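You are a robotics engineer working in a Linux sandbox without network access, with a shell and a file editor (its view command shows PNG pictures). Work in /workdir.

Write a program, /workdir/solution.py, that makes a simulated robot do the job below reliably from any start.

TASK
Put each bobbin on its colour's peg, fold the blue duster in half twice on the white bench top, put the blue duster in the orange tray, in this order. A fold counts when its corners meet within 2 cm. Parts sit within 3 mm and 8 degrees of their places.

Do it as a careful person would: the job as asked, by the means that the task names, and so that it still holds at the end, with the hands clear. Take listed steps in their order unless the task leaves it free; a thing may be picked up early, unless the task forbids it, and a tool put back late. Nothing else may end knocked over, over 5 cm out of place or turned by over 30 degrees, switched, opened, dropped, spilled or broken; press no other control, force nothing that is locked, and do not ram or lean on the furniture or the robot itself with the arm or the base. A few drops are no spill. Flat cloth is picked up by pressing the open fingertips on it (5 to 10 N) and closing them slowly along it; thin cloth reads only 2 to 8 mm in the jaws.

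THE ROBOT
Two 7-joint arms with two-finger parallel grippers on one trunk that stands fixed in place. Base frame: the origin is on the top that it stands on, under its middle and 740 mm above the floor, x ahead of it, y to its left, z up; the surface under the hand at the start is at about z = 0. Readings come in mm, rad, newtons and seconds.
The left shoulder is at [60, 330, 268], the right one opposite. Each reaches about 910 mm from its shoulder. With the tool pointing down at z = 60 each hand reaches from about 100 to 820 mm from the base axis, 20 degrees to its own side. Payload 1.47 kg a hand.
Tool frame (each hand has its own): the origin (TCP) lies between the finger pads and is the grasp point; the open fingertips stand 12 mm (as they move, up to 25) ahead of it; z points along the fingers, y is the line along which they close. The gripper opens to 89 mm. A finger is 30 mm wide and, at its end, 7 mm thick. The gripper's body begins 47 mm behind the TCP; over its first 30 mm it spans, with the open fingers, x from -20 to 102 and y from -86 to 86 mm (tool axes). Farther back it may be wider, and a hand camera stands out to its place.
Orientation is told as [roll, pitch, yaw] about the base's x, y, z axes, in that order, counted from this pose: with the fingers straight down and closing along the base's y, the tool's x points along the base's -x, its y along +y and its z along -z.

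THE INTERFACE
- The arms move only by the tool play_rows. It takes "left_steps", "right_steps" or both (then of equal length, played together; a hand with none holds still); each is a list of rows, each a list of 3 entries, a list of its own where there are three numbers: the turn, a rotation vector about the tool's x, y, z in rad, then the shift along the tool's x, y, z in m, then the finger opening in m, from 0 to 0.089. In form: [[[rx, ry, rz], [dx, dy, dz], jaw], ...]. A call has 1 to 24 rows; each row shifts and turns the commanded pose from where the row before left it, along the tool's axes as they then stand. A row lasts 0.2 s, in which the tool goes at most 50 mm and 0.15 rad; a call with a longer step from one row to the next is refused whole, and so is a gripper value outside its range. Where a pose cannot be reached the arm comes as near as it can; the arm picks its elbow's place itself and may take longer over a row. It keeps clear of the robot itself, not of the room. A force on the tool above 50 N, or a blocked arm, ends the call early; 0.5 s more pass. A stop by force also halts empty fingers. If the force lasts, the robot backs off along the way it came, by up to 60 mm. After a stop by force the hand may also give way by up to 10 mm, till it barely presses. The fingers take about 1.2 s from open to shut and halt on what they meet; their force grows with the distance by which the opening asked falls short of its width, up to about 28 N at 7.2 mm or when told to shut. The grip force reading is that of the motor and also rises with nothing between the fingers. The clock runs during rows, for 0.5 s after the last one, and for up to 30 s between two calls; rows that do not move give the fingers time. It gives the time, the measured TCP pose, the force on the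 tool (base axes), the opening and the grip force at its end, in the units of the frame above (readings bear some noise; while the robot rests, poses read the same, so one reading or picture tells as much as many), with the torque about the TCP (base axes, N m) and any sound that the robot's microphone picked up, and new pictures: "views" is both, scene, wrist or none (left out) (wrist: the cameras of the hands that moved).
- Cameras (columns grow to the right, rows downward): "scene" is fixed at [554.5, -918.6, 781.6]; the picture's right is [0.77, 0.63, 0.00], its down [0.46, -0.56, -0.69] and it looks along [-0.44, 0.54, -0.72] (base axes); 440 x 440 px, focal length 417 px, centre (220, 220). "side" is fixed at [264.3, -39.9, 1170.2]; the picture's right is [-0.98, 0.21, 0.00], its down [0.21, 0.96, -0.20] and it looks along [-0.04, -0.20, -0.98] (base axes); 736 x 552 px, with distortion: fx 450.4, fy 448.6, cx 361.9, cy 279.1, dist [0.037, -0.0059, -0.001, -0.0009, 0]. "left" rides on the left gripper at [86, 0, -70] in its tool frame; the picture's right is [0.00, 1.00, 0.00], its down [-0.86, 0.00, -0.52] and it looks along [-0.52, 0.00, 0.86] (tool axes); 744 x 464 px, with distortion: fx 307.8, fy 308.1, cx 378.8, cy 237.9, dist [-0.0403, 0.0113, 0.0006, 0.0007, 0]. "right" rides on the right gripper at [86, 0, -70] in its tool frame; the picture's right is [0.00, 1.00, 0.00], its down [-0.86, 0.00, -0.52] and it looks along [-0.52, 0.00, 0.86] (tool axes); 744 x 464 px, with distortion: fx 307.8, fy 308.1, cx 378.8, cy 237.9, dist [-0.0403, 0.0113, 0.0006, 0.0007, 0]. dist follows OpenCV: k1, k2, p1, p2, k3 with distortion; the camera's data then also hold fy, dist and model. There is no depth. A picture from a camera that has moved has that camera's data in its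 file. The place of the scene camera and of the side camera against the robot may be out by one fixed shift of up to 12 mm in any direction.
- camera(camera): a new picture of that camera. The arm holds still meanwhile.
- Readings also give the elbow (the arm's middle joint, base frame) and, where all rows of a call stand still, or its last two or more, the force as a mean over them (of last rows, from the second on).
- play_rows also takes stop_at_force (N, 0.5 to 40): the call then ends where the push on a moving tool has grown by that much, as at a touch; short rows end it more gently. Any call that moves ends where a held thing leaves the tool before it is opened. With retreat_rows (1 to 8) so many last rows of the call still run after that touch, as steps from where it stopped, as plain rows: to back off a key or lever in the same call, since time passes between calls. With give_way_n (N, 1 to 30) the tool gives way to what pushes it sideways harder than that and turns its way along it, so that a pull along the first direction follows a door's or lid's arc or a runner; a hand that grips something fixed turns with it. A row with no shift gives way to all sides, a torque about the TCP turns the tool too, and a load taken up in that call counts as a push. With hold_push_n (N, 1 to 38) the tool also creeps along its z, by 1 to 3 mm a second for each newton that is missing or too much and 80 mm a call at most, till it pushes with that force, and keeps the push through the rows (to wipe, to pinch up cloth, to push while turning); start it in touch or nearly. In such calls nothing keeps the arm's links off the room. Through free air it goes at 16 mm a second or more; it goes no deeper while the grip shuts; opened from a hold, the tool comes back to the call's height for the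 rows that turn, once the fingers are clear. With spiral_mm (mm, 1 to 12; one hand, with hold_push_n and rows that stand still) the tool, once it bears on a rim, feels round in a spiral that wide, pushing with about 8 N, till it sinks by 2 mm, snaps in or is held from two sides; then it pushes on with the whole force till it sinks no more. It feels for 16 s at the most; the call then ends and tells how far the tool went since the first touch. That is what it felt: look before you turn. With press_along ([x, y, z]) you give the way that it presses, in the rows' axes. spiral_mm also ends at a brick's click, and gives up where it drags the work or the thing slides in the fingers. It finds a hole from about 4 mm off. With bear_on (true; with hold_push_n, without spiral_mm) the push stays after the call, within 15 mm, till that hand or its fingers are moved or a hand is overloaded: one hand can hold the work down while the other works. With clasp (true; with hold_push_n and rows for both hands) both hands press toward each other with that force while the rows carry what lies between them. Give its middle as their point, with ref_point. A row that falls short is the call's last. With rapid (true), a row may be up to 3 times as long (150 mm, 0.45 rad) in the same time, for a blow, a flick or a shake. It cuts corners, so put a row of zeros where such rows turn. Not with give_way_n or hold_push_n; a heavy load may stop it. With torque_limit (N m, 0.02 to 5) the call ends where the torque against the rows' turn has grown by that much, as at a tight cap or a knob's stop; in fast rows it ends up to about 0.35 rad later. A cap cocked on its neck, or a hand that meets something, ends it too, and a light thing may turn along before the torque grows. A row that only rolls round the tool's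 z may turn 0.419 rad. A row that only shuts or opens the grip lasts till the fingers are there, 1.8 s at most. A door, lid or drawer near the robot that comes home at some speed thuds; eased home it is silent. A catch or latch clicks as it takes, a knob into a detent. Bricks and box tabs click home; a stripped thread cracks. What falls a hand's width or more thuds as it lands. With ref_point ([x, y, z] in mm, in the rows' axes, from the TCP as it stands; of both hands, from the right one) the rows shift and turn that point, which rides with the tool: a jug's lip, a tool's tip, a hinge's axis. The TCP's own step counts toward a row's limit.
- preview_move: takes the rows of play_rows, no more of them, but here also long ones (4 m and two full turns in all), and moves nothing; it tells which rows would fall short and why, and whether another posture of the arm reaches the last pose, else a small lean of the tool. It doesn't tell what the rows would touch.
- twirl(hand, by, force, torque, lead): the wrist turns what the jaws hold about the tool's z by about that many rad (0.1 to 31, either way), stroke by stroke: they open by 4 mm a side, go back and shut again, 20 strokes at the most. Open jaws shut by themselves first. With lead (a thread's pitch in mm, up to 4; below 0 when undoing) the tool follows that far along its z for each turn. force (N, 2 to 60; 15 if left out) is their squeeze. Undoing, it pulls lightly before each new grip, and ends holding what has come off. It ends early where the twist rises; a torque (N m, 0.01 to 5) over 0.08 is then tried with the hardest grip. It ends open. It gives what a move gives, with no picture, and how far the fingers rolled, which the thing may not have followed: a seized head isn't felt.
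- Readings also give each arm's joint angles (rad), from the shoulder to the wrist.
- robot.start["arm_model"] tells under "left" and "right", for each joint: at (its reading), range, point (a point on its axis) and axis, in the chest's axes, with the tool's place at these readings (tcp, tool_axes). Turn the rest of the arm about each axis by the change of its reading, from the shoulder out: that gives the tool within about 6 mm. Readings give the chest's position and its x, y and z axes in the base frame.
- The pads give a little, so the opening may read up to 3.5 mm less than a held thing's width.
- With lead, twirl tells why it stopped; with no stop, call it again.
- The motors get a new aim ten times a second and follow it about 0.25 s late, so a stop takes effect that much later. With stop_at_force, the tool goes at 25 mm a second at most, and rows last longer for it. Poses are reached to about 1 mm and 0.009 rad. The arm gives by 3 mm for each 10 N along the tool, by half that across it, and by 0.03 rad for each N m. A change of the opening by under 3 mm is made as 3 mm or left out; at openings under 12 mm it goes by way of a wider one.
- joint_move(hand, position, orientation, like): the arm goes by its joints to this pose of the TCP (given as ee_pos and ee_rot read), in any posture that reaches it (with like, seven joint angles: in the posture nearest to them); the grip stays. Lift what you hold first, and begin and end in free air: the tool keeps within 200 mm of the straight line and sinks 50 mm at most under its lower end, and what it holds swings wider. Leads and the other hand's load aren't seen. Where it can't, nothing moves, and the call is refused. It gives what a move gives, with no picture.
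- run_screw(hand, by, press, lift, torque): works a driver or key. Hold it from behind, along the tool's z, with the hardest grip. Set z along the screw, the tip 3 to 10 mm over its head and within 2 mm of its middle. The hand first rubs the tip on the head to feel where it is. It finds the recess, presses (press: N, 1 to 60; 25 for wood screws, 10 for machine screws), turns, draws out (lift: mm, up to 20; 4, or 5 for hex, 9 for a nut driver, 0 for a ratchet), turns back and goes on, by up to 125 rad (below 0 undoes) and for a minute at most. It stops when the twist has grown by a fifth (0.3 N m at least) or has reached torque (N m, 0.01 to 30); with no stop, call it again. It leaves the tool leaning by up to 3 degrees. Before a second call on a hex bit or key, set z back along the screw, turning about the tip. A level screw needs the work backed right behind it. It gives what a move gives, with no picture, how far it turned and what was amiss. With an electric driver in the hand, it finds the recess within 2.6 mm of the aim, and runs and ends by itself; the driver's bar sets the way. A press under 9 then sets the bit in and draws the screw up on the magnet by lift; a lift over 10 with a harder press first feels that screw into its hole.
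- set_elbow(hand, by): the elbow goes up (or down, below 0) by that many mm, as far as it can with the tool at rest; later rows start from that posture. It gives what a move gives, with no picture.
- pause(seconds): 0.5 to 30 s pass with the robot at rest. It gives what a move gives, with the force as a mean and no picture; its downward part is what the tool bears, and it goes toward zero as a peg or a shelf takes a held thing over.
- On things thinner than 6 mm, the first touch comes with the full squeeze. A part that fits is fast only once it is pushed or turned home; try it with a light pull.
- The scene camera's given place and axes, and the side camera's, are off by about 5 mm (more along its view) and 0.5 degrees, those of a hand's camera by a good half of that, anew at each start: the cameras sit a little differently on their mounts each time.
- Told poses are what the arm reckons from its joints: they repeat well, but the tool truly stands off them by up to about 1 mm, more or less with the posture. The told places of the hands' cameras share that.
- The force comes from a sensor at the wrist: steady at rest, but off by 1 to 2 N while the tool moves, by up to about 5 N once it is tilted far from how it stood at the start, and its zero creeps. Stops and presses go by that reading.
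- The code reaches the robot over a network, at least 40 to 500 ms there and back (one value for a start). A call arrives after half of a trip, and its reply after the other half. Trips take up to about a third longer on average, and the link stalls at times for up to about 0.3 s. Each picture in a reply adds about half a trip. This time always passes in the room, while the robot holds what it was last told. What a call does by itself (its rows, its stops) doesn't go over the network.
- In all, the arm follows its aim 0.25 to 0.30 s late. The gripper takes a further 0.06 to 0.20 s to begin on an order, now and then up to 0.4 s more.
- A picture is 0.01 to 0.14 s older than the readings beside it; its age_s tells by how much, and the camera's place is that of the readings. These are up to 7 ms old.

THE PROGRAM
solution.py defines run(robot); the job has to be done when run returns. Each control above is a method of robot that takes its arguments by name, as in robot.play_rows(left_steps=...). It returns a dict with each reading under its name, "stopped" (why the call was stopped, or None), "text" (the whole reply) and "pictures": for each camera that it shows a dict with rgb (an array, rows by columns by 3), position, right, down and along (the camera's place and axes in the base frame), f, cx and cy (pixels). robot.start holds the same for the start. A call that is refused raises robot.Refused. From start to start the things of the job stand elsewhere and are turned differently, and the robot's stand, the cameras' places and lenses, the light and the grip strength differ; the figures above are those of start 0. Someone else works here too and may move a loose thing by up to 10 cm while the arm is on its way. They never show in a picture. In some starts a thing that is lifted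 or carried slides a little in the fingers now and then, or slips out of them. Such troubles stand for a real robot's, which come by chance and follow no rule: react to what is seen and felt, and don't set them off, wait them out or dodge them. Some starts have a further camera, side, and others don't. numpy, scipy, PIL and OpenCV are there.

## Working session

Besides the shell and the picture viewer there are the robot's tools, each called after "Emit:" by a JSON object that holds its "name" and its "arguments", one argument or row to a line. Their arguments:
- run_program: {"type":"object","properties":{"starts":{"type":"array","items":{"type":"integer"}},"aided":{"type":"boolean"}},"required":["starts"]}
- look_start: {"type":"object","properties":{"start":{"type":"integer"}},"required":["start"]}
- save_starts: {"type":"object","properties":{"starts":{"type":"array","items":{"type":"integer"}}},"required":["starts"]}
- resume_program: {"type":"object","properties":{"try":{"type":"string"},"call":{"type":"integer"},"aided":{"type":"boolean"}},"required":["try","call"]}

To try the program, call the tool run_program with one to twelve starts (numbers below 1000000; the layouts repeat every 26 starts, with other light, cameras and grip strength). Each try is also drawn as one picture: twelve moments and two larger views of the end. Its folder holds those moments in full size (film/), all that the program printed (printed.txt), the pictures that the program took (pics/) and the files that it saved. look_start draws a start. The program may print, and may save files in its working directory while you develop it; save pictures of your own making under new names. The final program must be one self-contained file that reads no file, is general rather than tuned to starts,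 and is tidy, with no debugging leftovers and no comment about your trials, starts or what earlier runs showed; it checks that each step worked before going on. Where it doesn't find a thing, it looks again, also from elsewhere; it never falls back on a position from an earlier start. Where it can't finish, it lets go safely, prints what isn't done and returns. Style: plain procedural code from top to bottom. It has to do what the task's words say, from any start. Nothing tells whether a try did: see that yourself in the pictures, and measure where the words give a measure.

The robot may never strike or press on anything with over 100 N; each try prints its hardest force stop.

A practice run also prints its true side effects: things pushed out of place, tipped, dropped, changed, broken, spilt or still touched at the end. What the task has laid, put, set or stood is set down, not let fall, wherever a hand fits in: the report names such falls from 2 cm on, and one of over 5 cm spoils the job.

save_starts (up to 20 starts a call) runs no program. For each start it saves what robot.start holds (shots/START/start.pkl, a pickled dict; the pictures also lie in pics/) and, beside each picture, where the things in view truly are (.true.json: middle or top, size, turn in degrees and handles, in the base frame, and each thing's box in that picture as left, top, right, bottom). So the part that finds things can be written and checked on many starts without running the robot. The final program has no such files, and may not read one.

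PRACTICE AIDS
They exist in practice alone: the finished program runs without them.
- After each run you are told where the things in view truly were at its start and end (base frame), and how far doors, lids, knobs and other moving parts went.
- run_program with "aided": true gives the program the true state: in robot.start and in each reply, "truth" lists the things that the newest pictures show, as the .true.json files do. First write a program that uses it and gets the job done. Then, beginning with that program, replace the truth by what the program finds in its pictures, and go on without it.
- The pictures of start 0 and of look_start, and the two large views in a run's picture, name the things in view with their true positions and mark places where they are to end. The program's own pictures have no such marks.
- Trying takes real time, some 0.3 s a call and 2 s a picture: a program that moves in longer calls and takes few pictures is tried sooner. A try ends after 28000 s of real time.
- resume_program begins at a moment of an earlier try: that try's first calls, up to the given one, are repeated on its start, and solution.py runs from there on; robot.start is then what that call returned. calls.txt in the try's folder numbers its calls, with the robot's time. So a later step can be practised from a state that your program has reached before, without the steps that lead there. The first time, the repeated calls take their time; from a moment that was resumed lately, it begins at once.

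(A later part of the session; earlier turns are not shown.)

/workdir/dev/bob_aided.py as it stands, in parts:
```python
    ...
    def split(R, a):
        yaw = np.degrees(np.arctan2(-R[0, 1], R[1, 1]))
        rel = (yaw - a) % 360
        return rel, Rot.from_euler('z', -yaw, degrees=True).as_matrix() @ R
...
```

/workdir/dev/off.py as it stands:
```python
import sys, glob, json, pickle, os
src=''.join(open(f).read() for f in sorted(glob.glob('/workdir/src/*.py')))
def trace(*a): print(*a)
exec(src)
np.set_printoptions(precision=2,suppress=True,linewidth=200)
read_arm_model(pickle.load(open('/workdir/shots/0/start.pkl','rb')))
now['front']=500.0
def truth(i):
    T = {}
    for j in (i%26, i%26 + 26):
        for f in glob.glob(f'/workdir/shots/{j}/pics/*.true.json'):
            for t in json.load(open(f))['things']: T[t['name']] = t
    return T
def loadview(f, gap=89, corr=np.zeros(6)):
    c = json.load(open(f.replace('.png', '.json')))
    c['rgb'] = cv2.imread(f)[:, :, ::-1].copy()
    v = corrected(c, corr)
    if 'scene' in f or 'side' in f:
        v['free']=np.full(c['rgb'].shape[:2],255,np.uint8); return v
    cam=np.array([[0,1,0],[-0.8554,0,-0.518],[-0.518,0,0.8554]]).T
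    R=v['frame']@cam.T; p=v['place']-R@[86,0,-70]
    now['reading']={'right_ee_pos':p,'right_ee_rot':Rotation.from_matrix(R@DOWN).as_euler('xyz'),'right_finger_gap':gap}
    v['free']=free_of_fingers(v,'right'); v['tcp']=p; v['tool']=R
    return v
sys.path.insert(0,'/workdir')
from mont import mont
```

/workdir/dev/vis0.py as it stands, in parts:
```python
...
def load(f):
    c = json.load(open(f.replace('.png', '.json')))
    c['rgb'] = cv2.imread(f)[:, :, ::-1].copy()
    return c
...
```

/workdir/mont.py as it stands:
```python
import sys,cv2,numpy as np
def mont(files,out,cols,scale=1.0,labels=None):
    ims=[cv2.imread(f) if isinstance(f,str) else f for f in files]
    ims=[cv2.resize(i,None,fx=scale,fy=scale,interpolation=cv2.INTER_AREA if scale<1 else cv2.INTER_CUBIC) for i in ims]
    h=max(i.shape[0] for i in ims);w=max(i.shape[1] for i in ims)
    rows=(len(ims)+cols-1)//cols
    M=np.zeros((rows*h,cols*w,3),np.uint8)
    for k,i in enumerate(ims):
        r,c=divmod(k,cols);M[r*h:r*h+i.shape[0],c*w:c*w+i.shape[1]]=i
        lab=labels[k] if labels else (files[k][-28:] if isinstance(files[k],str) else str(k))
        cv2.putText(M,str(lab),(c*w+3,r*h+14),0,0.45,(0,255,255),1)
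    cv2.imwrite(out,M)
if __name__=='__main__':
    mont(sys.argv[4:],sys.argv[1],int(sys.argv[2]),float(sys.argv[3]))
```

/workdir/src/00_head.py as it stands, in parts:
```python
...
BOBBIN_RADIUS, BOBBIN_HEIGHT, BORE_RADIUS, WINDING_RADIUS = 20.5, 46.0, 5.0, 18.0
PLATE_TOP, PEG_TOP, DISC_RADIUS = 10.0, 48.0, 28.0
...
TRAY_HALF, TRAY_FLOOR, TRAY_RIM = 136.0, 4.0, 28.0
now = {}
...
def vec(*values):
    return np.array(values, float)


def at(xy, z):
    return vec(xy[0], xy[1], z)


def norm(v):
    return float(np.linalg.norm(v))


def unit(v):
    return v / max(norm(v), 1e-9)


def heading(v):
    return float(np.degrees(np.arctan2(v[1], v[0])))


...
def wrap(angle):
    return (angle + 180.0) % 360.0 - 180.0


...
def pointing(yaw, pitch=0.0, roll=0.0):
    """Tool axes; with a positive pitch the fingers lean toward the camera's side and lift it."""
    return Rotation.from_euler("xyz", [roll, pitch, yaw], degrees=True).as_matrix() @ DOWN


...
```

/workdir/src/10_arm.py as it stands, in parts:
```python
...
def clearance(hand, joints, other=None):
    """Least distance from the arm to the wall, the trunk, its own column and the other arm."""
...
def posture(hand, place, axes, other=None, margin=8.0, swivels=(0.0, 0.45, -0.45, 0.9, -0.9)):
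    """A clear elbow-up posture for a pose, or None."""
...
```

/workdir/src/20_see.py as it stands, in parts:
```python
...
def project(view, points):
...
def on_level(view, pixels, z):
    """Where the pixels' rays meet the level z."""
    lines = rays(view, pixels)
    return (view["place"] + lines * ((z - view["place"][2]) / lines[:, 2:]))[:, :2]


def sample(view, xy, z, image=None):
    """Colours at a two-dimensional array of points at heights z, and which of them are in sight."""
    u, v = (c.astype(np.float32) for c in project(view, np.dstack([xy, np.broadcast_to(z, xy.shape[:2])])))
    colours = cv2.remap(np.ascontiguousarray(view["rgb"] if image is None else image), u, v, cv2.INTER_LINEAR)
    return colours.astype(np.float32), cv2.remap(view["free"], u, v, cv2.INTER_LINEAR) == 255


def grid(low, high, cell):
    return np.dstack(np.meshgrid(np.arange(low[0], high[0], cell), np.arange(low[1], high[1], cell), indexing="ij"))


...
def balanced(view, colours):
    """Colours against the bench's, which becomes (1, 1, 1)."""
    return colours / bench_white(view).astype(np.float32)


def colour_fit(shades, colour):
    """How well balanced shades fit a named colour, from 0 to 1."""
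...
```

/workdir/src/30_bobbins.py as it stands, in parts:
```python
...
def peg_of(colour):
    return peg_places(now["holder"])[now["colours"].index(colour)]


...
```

```bash
cd /workdir && cat runs/009_start10/log.txt; cut -c1-220 runs/010_start22/log.txt | grep -v "play None"
```

```text
[266|687|c0] RESTORED laid 266.10 266.10
[268|702|c3] tip [ 474. -198.] [ 478. -196.   16.] [-0.8 -0.6]
[274|744|c8] STOPPED play_rows stopped in row 10 (left hand): the force on the tool changed by as much as was asked; the commanded pose now lies on the row's line, as far along as the tool got (455.70, -210.00, 24.10) (1.10, -0.10, 1.50) (384.50, -462.10, 47.60) (0.40, 0.50, -0.10)
[287|840|c11] STOPPED play_rows stopped in row 1 (left hand): the held thing left the tool; the commanded pose is now the measured one (455.40, -208.70, 44.00) (0.80, 0.30, 0.30) (384.50, -462.10, 47.60) (0.40, 0.50, -0.10)
[288|843|c12] pinch left [ 455.7 -210.2] touch 24.10 27.50 gap 6.70 0.00
[288|846|c13]    cloth pinched ((397, -469, 23), (336, -267, 1), (431, 29, 1), (476, -212, 1)) 0.37 top 42.00 l=[455, -209, 44]/0.0 r=[384, -462, 48]/2.9
[293|875|c14] play None [389.9  30.5 419.3] [ 389.5 -230.3  419.9] ([ 0.6 -0.1  0.6], [ 0.1  0.2 -0.3])
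[295|886|c16]    cloth hang ((390, -215, 395), (443, -246, 75), (401, -67, 1), (448, -172, 76)) 0.12 top 414.00 l=[390, 30, 419]/0.0 r=[390, -230, 420]/2.9
[296|894|c18] play None [389.7  45.2 420.7] [ 390.5 -244.9  420.5] ([1.  0.  0.2], [-0.1  0.6 -0.1])
[298|899|c19] stretch 145 ([0.9 0.2 0. ], [-0.1  0.5 -0.2])
[299|904|c20] play None [389.9  54.6 419.8] [ 389.5 -255.6  420. ] ([0.4 0.  0.3], [ 0.   0.3 -0.1])
[300|909|c21] stretch 155 ([0.8 0.2 0.2], [-0.1  0.4  0.1])
[301|913|c22] play None [390.3  61.3 420.5] [ 390.1 -261.7  420.6] ([1.  0.3 0.3], [ 0.   0.4 -0.2])
[302|916|c23] stretch 162 ([1.1 0.2 0.3], [ 0.   0.4 -0.4])
[303|920|c24] play None [389.6  68.8 420.1] [ 389.8 -268.7  420. ] ([1.  0.2 0.6], [-0.2  0.5 -0.4])
[304|924|c25] stretch 168 ([1.1 0.2 0.4], [-0.3  0.5 -0.4])
[306|928|c26] play None [390.   74.8 419.9] [ 390.6 -274.   420. ] ([0.7 0.2 0.3], [ 0.1  0.2 -0.4])
[307|931|c27] stretch 174 ([0.8 0.3 0.3], [ 0.2  0.1 -0.4])
[308|937|c28] play None [389.7  79.7 419.9] [ 390.4 -279.9  419.1] ([1.1 0.  0.5], [ 0.1  0.6 -0.2])
[309|941|c29] stretch 180 ([1.  0.  0.3], [ 0.   0.5 -0.2])
[310|946|c30] play None [390.3  85.5 419.4] [ 389.4 -286.2  420.2] ([0.8 0.2 0.4], [-0.1  0.  -0.4])
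[311|949|c31] stretch 186 ([0.8 0.2 0.4], [-0.1  0.1 -0.2])
[311|952|c32]    cloth taut ((389, -271, 395), (441, -305, 76), (366, -117, 1), (435, -219, 75)) 0.13 top 414.00 l=[390, 85, 420]/0.0 r=[389, -286, 420]/2.9
[314|964|c36] play None [471.   81.4 419.8] [ 471.  -282.1  420.9] ([0.9 0.1 0.2], [-0.1  0.3 -0.4])
[315|970|c38]    cloth over ((471, -266, 396), (516, -283, 77), (352, -150, 1), (474, -203, 74)) 0.14 top 415.00 l=[470, 82, 420]/0.0 r=[471, -281, 421]/2.9
[315|992|c39] STOPPED play_rows stopped in row 18 (right hand): the arm was blocked (upper arm on something outside); the commanded pose is now the measured one (254.50, 80.40, 183.80) (1.00, 0.40, 0.30) (253.40, -279.60, 179.50) (0.30, 0.30, -0.10)
[321|992|c39] play stopped in row 18 (right hand): the arm was blocked (upper arm on something outside); the commanded pose is now the measured one [254.5  80.4 183.8] [ 253.4 -279.6  179.5] ([1.  0.4 0.3], [ 0.3  0.3 -0.1])
[321|994|c40]    cloth half ((254, -264, 154), (507, -310, 21), (354, -150, 1), (494, -211, 21)) 0.26 top 174.00 l=[254, 80, 184]/0.0 r=[253, -280, 180]/2.9
[324|1020|c44] play None [310.9  81.2  34.5] [ 309.7 -281.4   35.2] ([1.6 0.1 0.1], [0.1 0.4 0.3])
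[328|1040|c47]    cloth released ((319, -267, 6), (497, -306, 23), (354, -150, 1), (489, -207, 22)) 0.27 top 44.00 l=[310, 80, 199]/60.5 r=[310, -281, 200]/60.5
[333|1049|c51] KEPT part 333.30
[295|440|c0] RESTORED laid 294.90 294.90
[298|453|c3] tip [ 354. -272.] [ 414. -280.    4.] [-0.9  0.4]
[304|489|c8] STOPPED play_rows stopped in row 10 (left hand): the force on the tool changed by as much as was asked; the commanded pose now lies on the row's line, as far along as the tool got (333.20, -263.70, 25.40) (0
[315|531|c12] pinch left [ 334.  -262.7] touch 25.40 27.70 gap 0.80 0.80
[315|534|c13]    cloth pinched ((396, -547, 45), (396, -279, 4), (383, -51, 3), (322, -270, 1)) 0.40 top 45.00 l=[332, -260, 45]/0.8 r=[384, -540, 44]/2.7
[315|541|c14] STOPPED play_rows stopped in row 1 (left hand): the held thing left the tool; the commanded pose is now the measured one (332.80, -262.90, 67.50) (0.20, 0.30, -0.20) (383.60, -536.90, 68.20) (-0.10, 0.10, -
[317|541|c14] play stopped in row 1 (left hand): the held thing left the tool; the commanded pose is now the measured one [ 332.8 -262.9   67.5] [ 383.6 -536.9   68.2] ([ 0.2  0.3 -0.2], [-0.1  0.1 -0.6])
[319|552|c16]    cloth hang ((395, -543, 70), (396, -279, 4), (383, -51, 3), (322, -270, 1)) 0.40 top 70.00 l=[333, -263, 67]/0.0 r=[384, -537, 68]/2.7
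[344|624|c22] stretch 145 ([-0.1  0.   0.3], [ 0.2 -0.1 -0.6])
[347|631|c24] stretch 155 ([ 0.1 -0.1  0.1], [-0.1 -0.1 -0.7])
[349|638|c26] stretch 162 ([ 0.  -0.1  0.1], [ 0.3  0.5 -0.6])
[352|646|c28] stretch 168 ([0.  0.  0.1], [ 0.1  0.4 -1. ])
[354|652|c30] stretch 174 ([ 0.  -0.3  0.1], [ 0.   0.2 -0.7])
[357|660|c32] stretch 180 ([-0.2 -0.2  0.4], [-0.4  0.  -1. ])
[359|668|c34] stretch 186 ([-0.1 -0.2  0.2], [-0.1 -0.2 -0.5])
[359|671|c35]    cloth taut ((389, -275, 421), (416, -286, 56), (389, -62, 1), (340, -374, 56)) 0.17 top 421.00 l=[389, 86, 420]/0.0 r=[390, -286, 419]/2.7
[365|696|c41]    cloth over ((469, -270, 422), (482, -270, 55), (377, -84, 1), (434, -368, 54)) 0.17 top 422.00 l=[470, 81, 420]/0.0 r=[470, -281, 420]/2.7
[365|720|c42] STOPPED play_rows stopped in row 18 (right hand): the arm was blocked (upper arm on something outside); the commanded pose is now the measured one (271.30, 80.00, 198.70) (-0.10, -0.20, 0.30) (283.20, -281.
[370|720|c42] play stopped in row 18 (right hand): the arm was blocked (upper arm on something outside); the commanded pose is now the measured one [271.3  80.  198.7] [ 283.2 -281.2  194. ] ([-0.1 -0.2  0.3], [ 0.4 -0.1
[370|722|c43]    cloth half ((283, -270, 196), (490, -299, 12), (376, -87, 1), (457, -375, 1)) 0.28 top 196.00 l=[271, 80, 199]/0.0 r=[283, -281, 194]/2.7
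[378|761|c50]    cloth released ((312, -305, 40), (489, -295, 17), (375, -87, 1), (457, -376, 1)) 0.32 top 59.00 l=[310, 82, 200]/59.9 r=[310, -281, 200]/59.7
[386|772|c55] KEPT part 386.00
```

View /workdir/runs/009_start10/film.png

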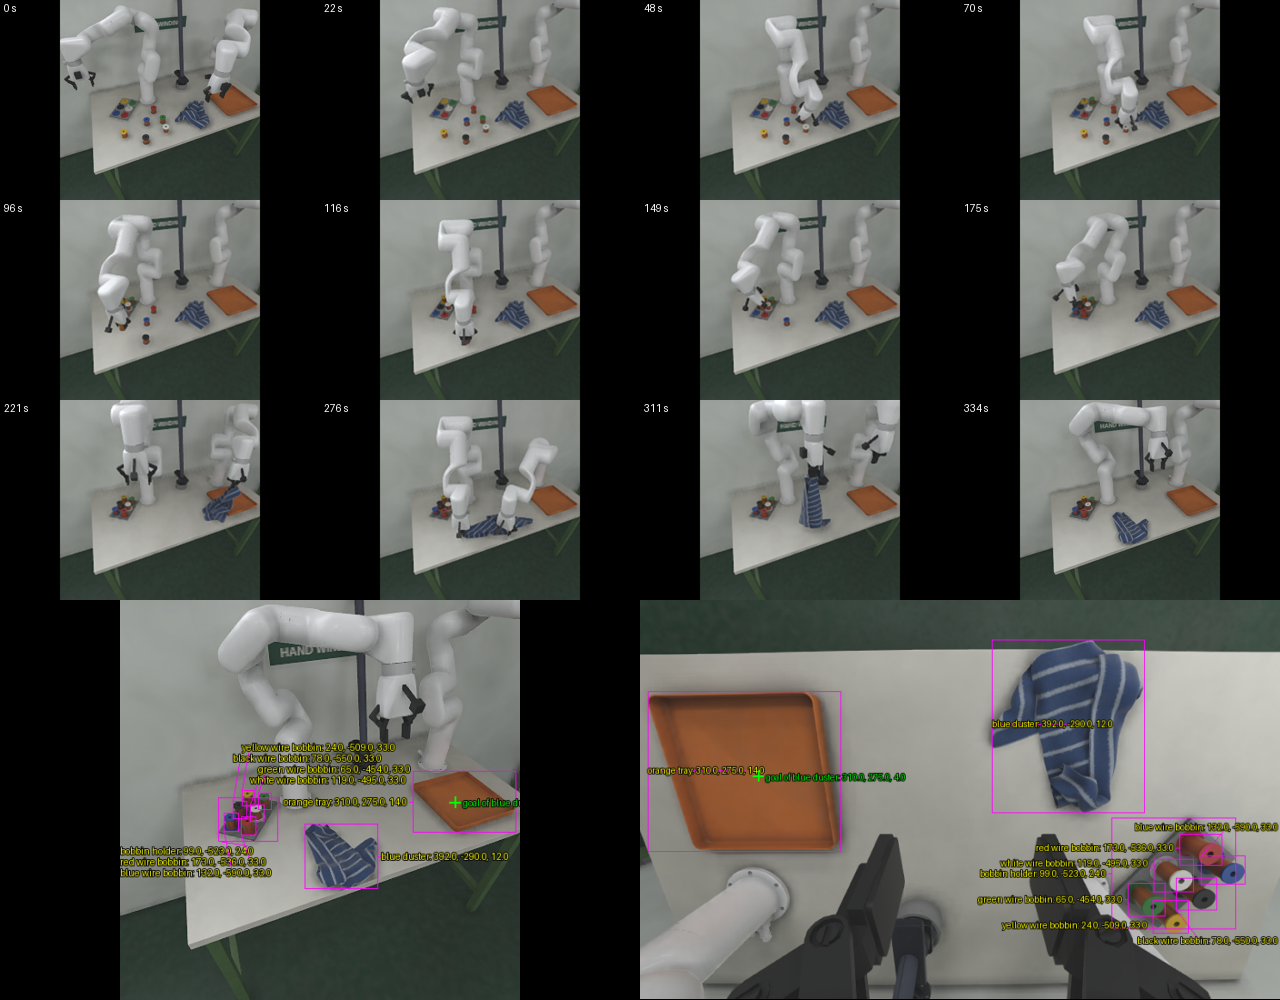

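```bash
cd /workdir && ls runs/009_start10/pics runs/010_start22/pics | grep png | tr '\n' ' '; sed -n 183,196p runs/009_start10/calls.txt; sed -n 182,196p runs/010_start22/calls.txt; A=($(ls runs/009_start10/pics/*left.png | head -3)); B=($(ls runs/010_start22/pics/*left.png | head -3)); python3 mont.py v/a.png 3 0.8 ${A[@]} ${B[@]}
```

```text
215_left.png 216_side.png 218_left.png 222_left.png 228_left.png 229_side.png 233_side.png 234_scene.png 250_side.png 251_scene.png 252_left.png 253_right.png 256_side.png 258_side.png 259_scene.png 260_left.png 261_right.png 265_side.png 266_scene.png 269_right.png 214_left.png 215_side.png 217_left.png 221_left.png 227_left.png 228_side.png 231_side.png 232_scene.png 252_side.png 253_scene.png 254_left.png 255_right.png 258_side.png 260_side.png 261_scene.png 262_left.png 263_right.png 267_side.png 268_scene.png 272_right.png 183 266.3 s camera
184 268.3 s joint_move
185 268.5 s camera
186 270.1 s play_rows
187 272.4 s joint_move
188 273.5 s play_rows
189 273.6 s camera
190 276.4 s play_rows
191 277.6 s play_rows
192 286.9 s play_rows
193 288.1 s play_rows
194 288.2 s camera
195 288.4 s camera
196 293.0 s play_rows
182 295.3 s camera
183 297.6 s joint_move
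184 297.8 s camera
185 299.7 s play_rows
186 303.2 s joint_move
187 304.4 s play_rows
188 304.6 s camera
189 307.5 s play_rows
190 309.0 s play_rows
191 314.0 s play_rows
192 315.2 s play_rows
193 315.4 s camera
194 315.9 s camera
195 317.1 s play_rows
196 318.8 s pause
```

View /workdir/v/a.png

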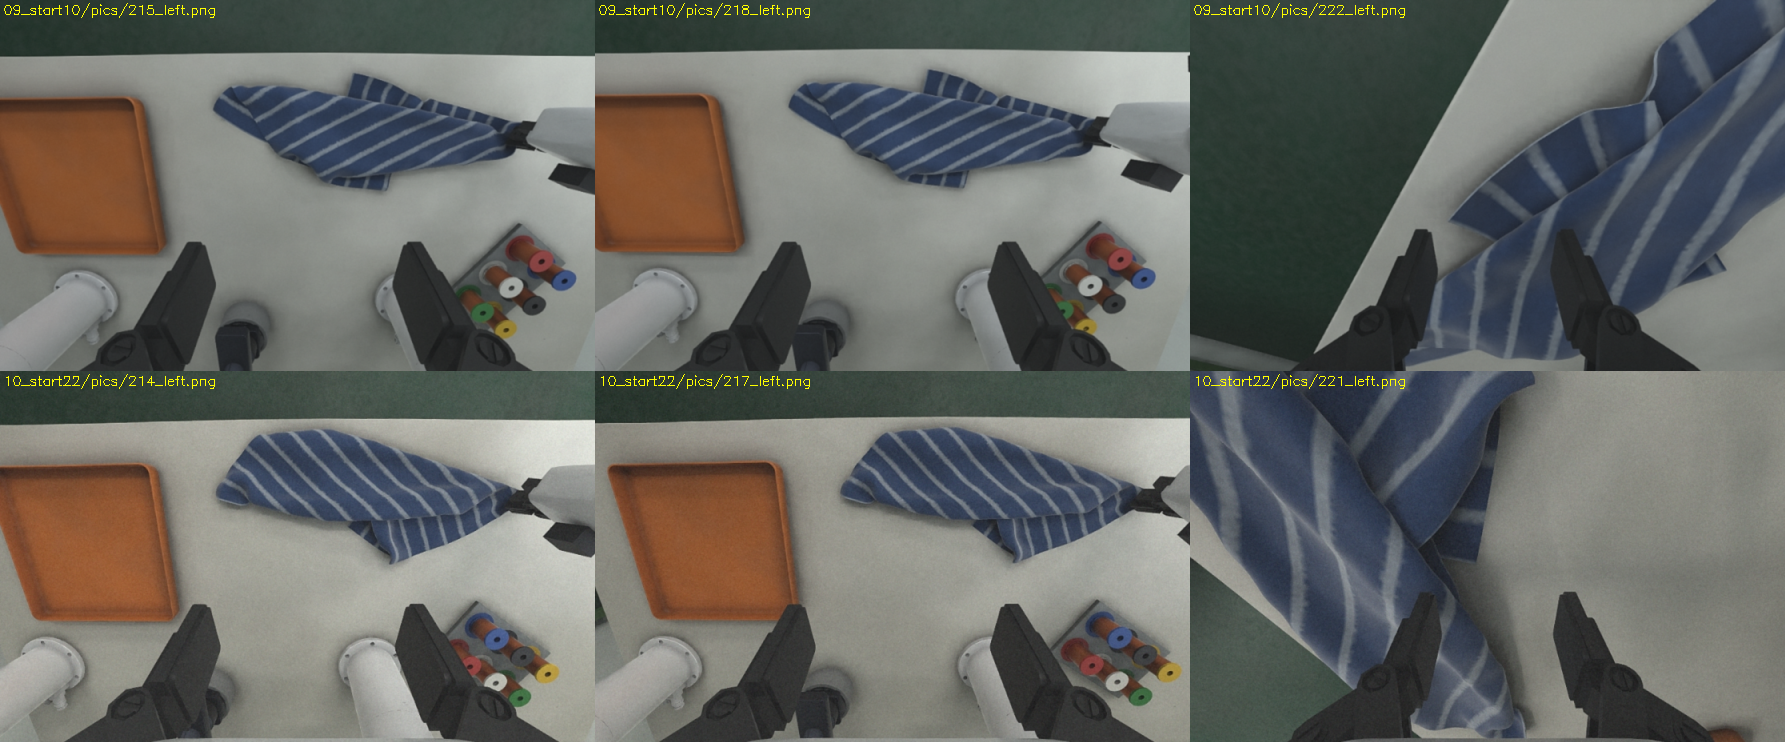

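```bash
cd /workdir && cat > dev/t8.py <<'E'
exec(open('/workdir/dev/off.py').read())
for i in (0,22,10,15,24): print(i, truth(i).get('white bench top'))
ims=[]
for f,gap,lo,hi in (('runs/009_start10/pics/218_left.png',89,(260,-480),(520,60)),('runs/010_start22/pics/217_left.png',89,(260,-560),(520,-20)),
   (sorted(glob.glob('runs/008_start24/pics/*left.png'))[-1],89,(260,-480),(520,60)),(sorted(glob.glob('runs/008_start11/pics/*left.png'))[-1],89,(260,-480),(520,60))):
    v=loadview(f,gap)
    xy=grid(lo,hi,1.0); c,seen=sample(v,xy,2.0)
    r,g,b=np.moveaxis(np.log(np.maximum(balanced(v,c),0.02)),-1,0)
    a=np.hstack([c[...,::-1], cv2.applyColorMap(np.clip((b-r)*255,0,255).astype(np.uint8),cv2.COLORMAP_JET), cv2.applyColorMap(np.clip((r+2)/2.2*255,0,255).astype(np.uint8),cv2.COLORMAP_JET)])
    ims.append(a)
cv2.imwrite('v/a.png',np.vstack(ims))
for front in (450,500):
  now['front']=front
  for x in (215,240,270,300,330):
    row=[]
    for z in (40,190,400):
      for lean in (0,15,30,40):
        ax=Rotation.from_euler('y',lean,degrees=True).as_matrix()@pointing(90)
        j=posture('right',vec(x,-360,z),ax,margin=-999,swivels=(0,))
        row.append('  --' if j is None else '%4d'%clearance('right',j))
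      row.append('|')
    print(front,x,' '.join(row))
print(ax[:,2])
E
python3 dev/t8.py
```

```text
0 {'name': 'white bench top', 'top': [110.0, -260.0, 0.0], 'size': [1280.0, 680.0], 'yaw': 90.0}
22 {'name': 'white bench top', 'top': [160.0, -210.0, 0.0], 'size': [1280.0, 680.0], 'yaw': 90.0}
10 {'name': 'white bench top', 'top': [160.0, -110.0, 0.0], 'size': [1280.0, 680.0], 'yaw': 90.0}
15 {'name': 'white bench top', 'top': [160.0, -10.0, 0.0], 'size': [1280.0, 680.0], 'yaw': 90.0}
24 {'name': 'white bench top', 'top': [160.0, 90.0, 0.0], 'size': [1280.0, 680.0], 'yaw': 90.0}
450 215   --   44   51   39 |  -52   -4   61   72 |  -16   20   64   96 |
450 240   --   66   51   38 |  -35   18   86   96 |   -5   36   84  117 |
450 270   --   66   50   39 |  -12   47  116  126 |   10   57  109  145 |
450 300   59   66   51   39 |   14   77  146  155 |   29   80  136  173 |
450 330   77   66   51   39 |   44  107  175  185 |   49  105  164  202 |
500 215   --   34   51   39 | -102  -54   11   59 |  -66  -29   14   46 |
500 240   --   66   51   38 |  -85  -31   36   84 |  -55  -13   34   67 |
500 270   --   66   50   39 |  -62   -2   66  114 |  -39    7   59   95 |
500 300   59   66   51   39 |  -35   27   96  143 |  -20   30   86  123 |
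500 330   77   66   51   39 |   -5   57  125  167 |    0   55  114  152 |
[-0.64  0.   -0.77][ WARN:0@0.475] global loadsave.cpp:1063 imwrite_ Unsupported depth image for selected encoder is fallbacked to CV_8U.
```

View /workdir/v/a.png

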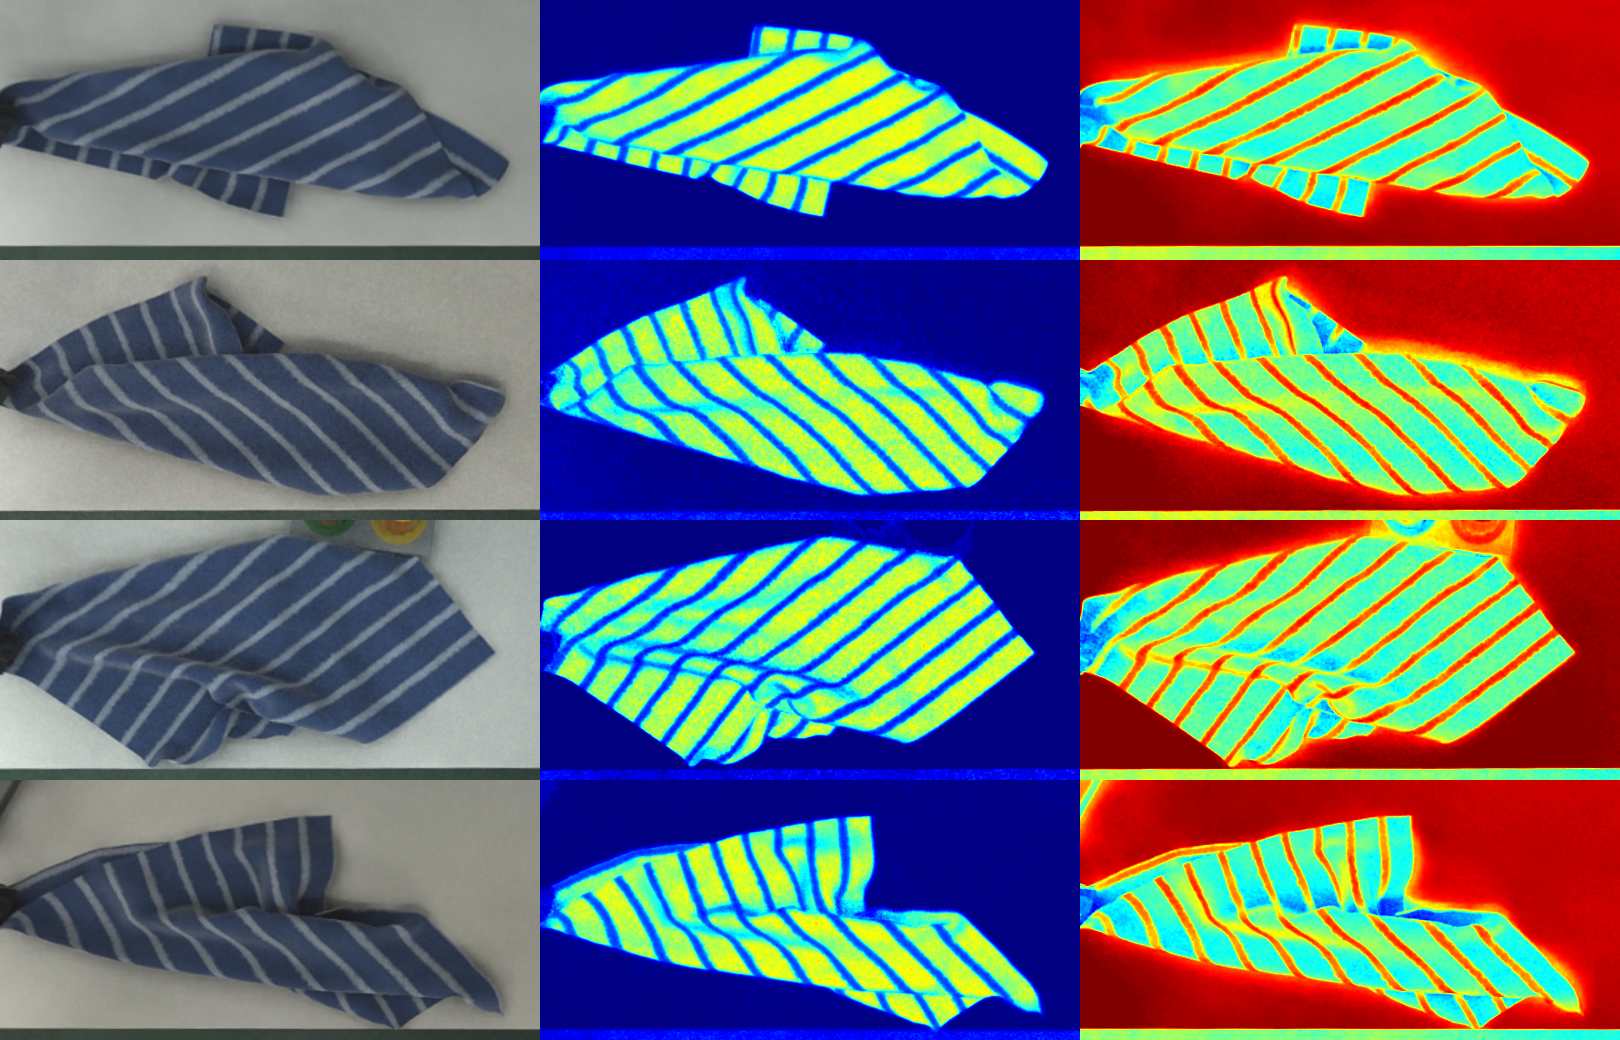

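```bash
cd /workdir && cat > src/40_cloth_see.py <<'E'


# ---------------------------------------------------------------- duster and tray in pictures

def disc(diameter):
    return cv2.getStructuringElement(cv2.MORPH_ELLIPSE, (int(diameter) | 1,) * 2)


def see_duster(view, level=3.0, cell=1.5):
    """The duster's outline (counter-clockwise, a point every 1.5 mm), stripes and corners; None if it is not seen."""
    xy = grid((20, -950), (now["front"] + 120, 750), cell)
    colours, seen = sample(view, xy, level)
    red, green, blue = np.moveaxis(np.log(np.maximum(balanced(view, colours), 0.02)), -1, 0)
    tint = cv2.GaussianBlur(blue - red, (0, 0), 0.7)
    mask = seen & (tint > 0.26) & (blue - green > 0.12)
    for height in (PLATE_TOP, PLATE_TOP + BOBBIN_HEIGHT):
        shadow = on_level(view, np.column_stack(project(view, [at(peg_of("blue"), height)])), level)
        mask &= np.linalg.norm(xy - shadow, axis=2) > DISC_RADIUS + 2
    mask = cv2.morphologyEx(mask.astype(np.uint8), cv2.MORPH_OPEN, disc(2))
    mask = cv2.morphologyEx(mask, cv2.MORPH_CLOSE, disc(13 / cell))
    contour = max(cv2.findContours(mask, cv2.RETR_EXTERNAL, cv2.CHAIN_APPROX_NONE)[0], key=cv2.contourArea, default=None)
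    if contour is None or cv2.contourArea(contour) * cell ** 2 < 1500:
        return None
    cells = contour[::1 if cv2.contourArea(contour[..., ::-1].copy(), True) > 0 else -1, 0, ::-1]
    points = ndimage.gaussian_filter1d(xy[tuple(cells.T)], 0.8, axis=0, mode="wrap")
    lengths = np.concatenate([[0], np.cumsum(np.linalg.norm(np.diff(points, axis=0), axis=1))])
    stations = np.arange(0, lengths[-1], 1.5)
    outline = np.column_stack([np.interp(stations, lengths, c) for c in points.T])
    hidden = cv2.dilate((~seen).astype(np.uint8), disc(10 / cell))[tuple(cells.T)]
    slopes = (cv2.Sobel(tint, cv2.CV_32F, 0, 1) + 1j * cv2.Sobel(tint, cv2.CV_32F, 1, 0)) ** 2
    inner = cv2.erode(mask, disc(8 / cell)) > 0
    duster = {"outline": outline, "hidden": np.interp(stations, lengths, hidden) > 0,
              "inner": xy[inner], "slopes": slopes[inner], "area": cv2.contourArea(outline.astype(np.float32))}
    duster["middle"] = duster["inner"].mean(axis=0) if inner.any() else outline.mean(axis=0)
    duster["corners"] = sorted(find_corners(duster), key=lambda corner: -corner["score"])
    return duster


def edge_from(points):
    """Fits the edge along points that lead away from a corner: a point on it, its direction and its visible length."""
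    near = points[3:19]
    middle = near.mean(axis=0)
    direction = np.linalg.svd(near - middle)[2][0]
    direction *= np.sign(direction @ (near[-1] - near[0]))
    chords = points[8:] - points[:-8]
    astray = (chords @ direction < 0.8 * np.linalg.norm(chords, axis=1)) & (np.arange(len(chords)) > 2)
    return middle, direction, 1.5 * (np.argmax(astray) + 5 if astray.any() else len(points))


def find_corners(duster):
    """The outline's points; a point scores near 1 if it is sharp, square and in line with the stripes, as a true corner is."""
    outline = duster["outline"]
    before, after = outline - np.roll(outline, 10, axis=0), np.roll(outline, -10, axis=0) - outline
    bends = wrap(np.degrees(np.arctan2(after[:, 1], after[:, 0]) - np.arctan2(before[:, 1], before[:, 0])))
    for i in np.flatnonzero((bends > 40) & (bends == ndimage.maximum_filter1d(bends, 21, mode="wrap"))):
        if duster["hidden"].take(np.arange(i - 14, i + 15), mode="wrap").any():
            continue
        middles, edges, lengths = zip(*(edge_from(outline.take(i + way * np.arange(80), axis=0, mode="wrap")) for way in (1, -1)))
        opening = wrap(heading(edges[1]) - heading(edges[0]))
        tip = outline[i]
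        if 30 < opening < 150:
            tip = middles[0] + edges[0] * np.linalg.solve(np.column_stack([edges[0], -edges[1]]), middles[1] - middles[0])[0]
        blunt = norm(tip - outline[i])
        slopes = duster["slopes"][np.linalg.norm(duster["inner"] - outline[i], axis=1) < 42]
        stripes = np.degrees(np.angle(slopes.sum())) / 2
        askew = np.mean([abs(wrap(4 * (heading(edge) - stripes))) / 4 for edge in edges])
        score = np.exp(-((opening - 90) / 25) ** 2 - (askew / 16) ** 2 - (max(blunt - 2.5, 0) / 2.5) ** 2)
        yield {"tip": tip if blunt < 6 else outline[i], "edges": edges, "lengths": lengths, "score": float(score),
               "inward": unit(unit(after[i]) - unit(before[i])) if score < 0.2 else unit(edges[0] + edges[1]),
               "why": (opening, askew, blunt)}


def see_tray(view):
    """The tray's middle and turn, if all of it is in the picture; else None."""
    xy = grid((-50, -600), (now["front"] + 50, 800), 3.0)
    colours, seen = sample(view, xy, TRAY_RIM)
    mask = cv2.morphologyEx((colour_fit(balanced(view, colours), "copper") * seen > 0.4).astype(np.uint8), cv2.MORPH_OPEN, disc(2))
    contour = max(cv2.findContours(mask, cv2.RETR_EXTERNAL, cv2.CHAIN_APPROX_NONE)[0], key=cv2.contourArea, default=None)
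    if contour is None:
        return None
    middle, size, turn = cv2.minAreaRect(xy[contour[:, 0, 1], contour[:, 0, 0]].astype(np.float32))
    trace("tray", middle, size, turn)
    return vec(*middle, wrap(4 * turn) / 4) if np.all(np.abs(np.array(size) - 2 * TRAY_HALF) < 25) else None
E
cat >> dev/off.py <<'E'
def load_state(run):
    f=sorted(glob.glob(run+'/state_*.pkl'))
    if f:
        s=pickle.load(open(f[0],'rb')); now.update({k:s[k] for k in ('front','holder','colours','left camera','right camera')})
def draw_duster(f, gap=89, true=None, lo=None, size=(300,620), scale=1.0):
    hand='left' if 'left' in f else 'right'
    v=loadview(f,gap,now.get(hand+' camera',np.zeros(6))); d=see_duster(v)
    mid=d['middle'] if d else v['tcp'][:2]
    lo=mid-np.array(size)/2 if lo is None else np.array(lo,float)
    xy=grid(lo,lo+np.array(size)-0.01,1/scale); c,seen=sample(v,xy,3.0)
    im=np.ascontiguousarray(np.clip(c[...,::-1]*1.2,0,255).astype(np.uint8))
    px=lambda p:(int(round((p[1]-lo[1])*scale)),int(round((p[0]-lo[0])*scale)))
    if d:
        for p,h in zip(d['outline'][::2],d['hidden'][::2]): cv2.circle(im,px(p),0,(0,0,0) if h else (0,255,255),-1)
        for k in d['corners']:
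            col=(0,200,0) if k['score']>0.35 else (0,0,255)
            if k['score']>0.1:
                for e,l in zip(k['edges'],k['lengths']): cv2.line(im,px(k['tip']),px(k['tip']+e*l),col,1)
            cv2.putText(im,'%d'%(100*k['score']),px(k['tip']-k['inward']*14+vec(4,-8)),0,0.45,col,1)
    for t in (true if true is not None else []): cv2.circle(im,px(t),4+int(min(t[2],60)/6),(255,0,255),1)
    cv2.putText(im,f.split('runs/')[-1].replace('/pics','').replace('start',''),(2,12),0,0.4,(0,0,0),1)
    return im,d
def tile(ims,cols,out='/workdir/v/a.png'):
    h=max(i.shape[0] for i in ims); w=max(i.shape[1] for i in ims)
    ims=[np.pad(i,((0,h-i.shape[0]),(0,w-i.shape[1]),(0,0))) for i in ims]
    ims+=[np.zeros((h,w,3),np.uint8)]*(-len(ims)%cols)
    cv2.imwrite(out,np.vstack([np.hstack(ims[i:i+cols]) for i in range(0,len(ims),cols)]))
E
cat > dev/t9.py <<'E'
exec(open('/workdir/dev/off.py').read())
import re,time
ims=[]
for s in (10,22,24,11,0,3):
    run=f'runs/008_start{s}'; load_state(run)
    L=[l for l in open(run+'/log.txt') if 'cloth ' in l]
    get=lambda l:np.array(eval(re.search(r'\(\(.*\)\)',l).group(0)),float)
    f=sorted(glob.glob(run+'/pics/*left.png'))[-1]
    t=time.time(); im,d=draw_duster(f,true=get(L[-1])); ims.append(im)
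    print(s,round(time.time()-t,2),[(k['tip'].round().tolist(),round(k['score'],2),np.round(k['why']).tolist(),k['lengths']) for k in d['corners'][:3]])
    fs=sorted(glob.glob(run+'/pics/*.png')); i=[j for j,x in enumerate(fs) if 'side' in x and j>5][0]
    ims.append(draw_duster(fs[i+1],true=get(L[0]),size=(300,320))[0])
tile([np.hstack(ims[i:i+2]) for i in range(0,12,2)],2)
E
python3 dev/t9.py
```

```text
10 0.13 [([477.0, -200.0], 0.96, [88.0, 3.0, 3.0], (np.float64(39.0), 120.0)), ([423.0, 30.0], 0.37, [85.0, 7.0, 5.0], (120.0, np.float64(49.5))), ([401.0, -480.0], 0.01, [61.0, 28.0, 2.0], (120.0, np.float64(40.5)))]
22 0.1 [([283.0, -360.0], 0.05, [118.0, 14.0, 5.0], (120.0, 120.0)), ([483.0, -124.0], 0.01, [131.0, 24.0, 4.0], (120.0, 120.0)), ([395.0, -59.0], 0.01, [67.0, 11.0, 7.0], (120.0, 120.0))]
24 0.09 [([391.0, 15.0], 0.68, [79.0, 6.0, 3.0], (120.0, 120.0)), ([413.0, -462.0], 0.54, [96.0, 12.0, 2.0], (120.0, np.float64(27.0))), ([366.0, -479.0], 0.0, [100.0, 37.0, 0.0], (np.float64(27.0), np.float64(30.0)))]
11 0.08 [([297.0, -151.0], 1.0, [90.0, 0.0, 2.0], (120.0, np.float64(105.0))), ([372.0, -463.0], 0.01, [112.0, 30.0, 1.0], (np.float64(24.0), 120.0)), ([408.0, -474.0], 0.0, [55.0, 28.0, 4.0], (np.float64(33.0), np.float64(24.0)))]
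0 0.08 [([365.0, -259.0], 0.6, [103.0, 7.0, 2.0], (np.float64(70.5), np.float64(27.0))), ([405.0, -264.0], 0.15, [113.0, 13.0, 4.0], (np.float64(24.0), np.float64(106.5))), ([483.0, -344.0], 0.0, [151.0, 31.0, 0.0], (np.float64(58.5), np.float64(54.0)))]
3 0.08 [([439.0, -323.0], 0.39, [109.0, 10.0, 1.0], (np.float64(85.5), np.float64(114.0))), ([377.0, -216.0], 0.18, [77.0, 14.0, 5.0], (np.float64(46.5), np.float64(75.0))), ([244.0, -352.0], 0.08, [121.0, 15.0, 3.0], (np.float64(46.5), 120.0))]
```

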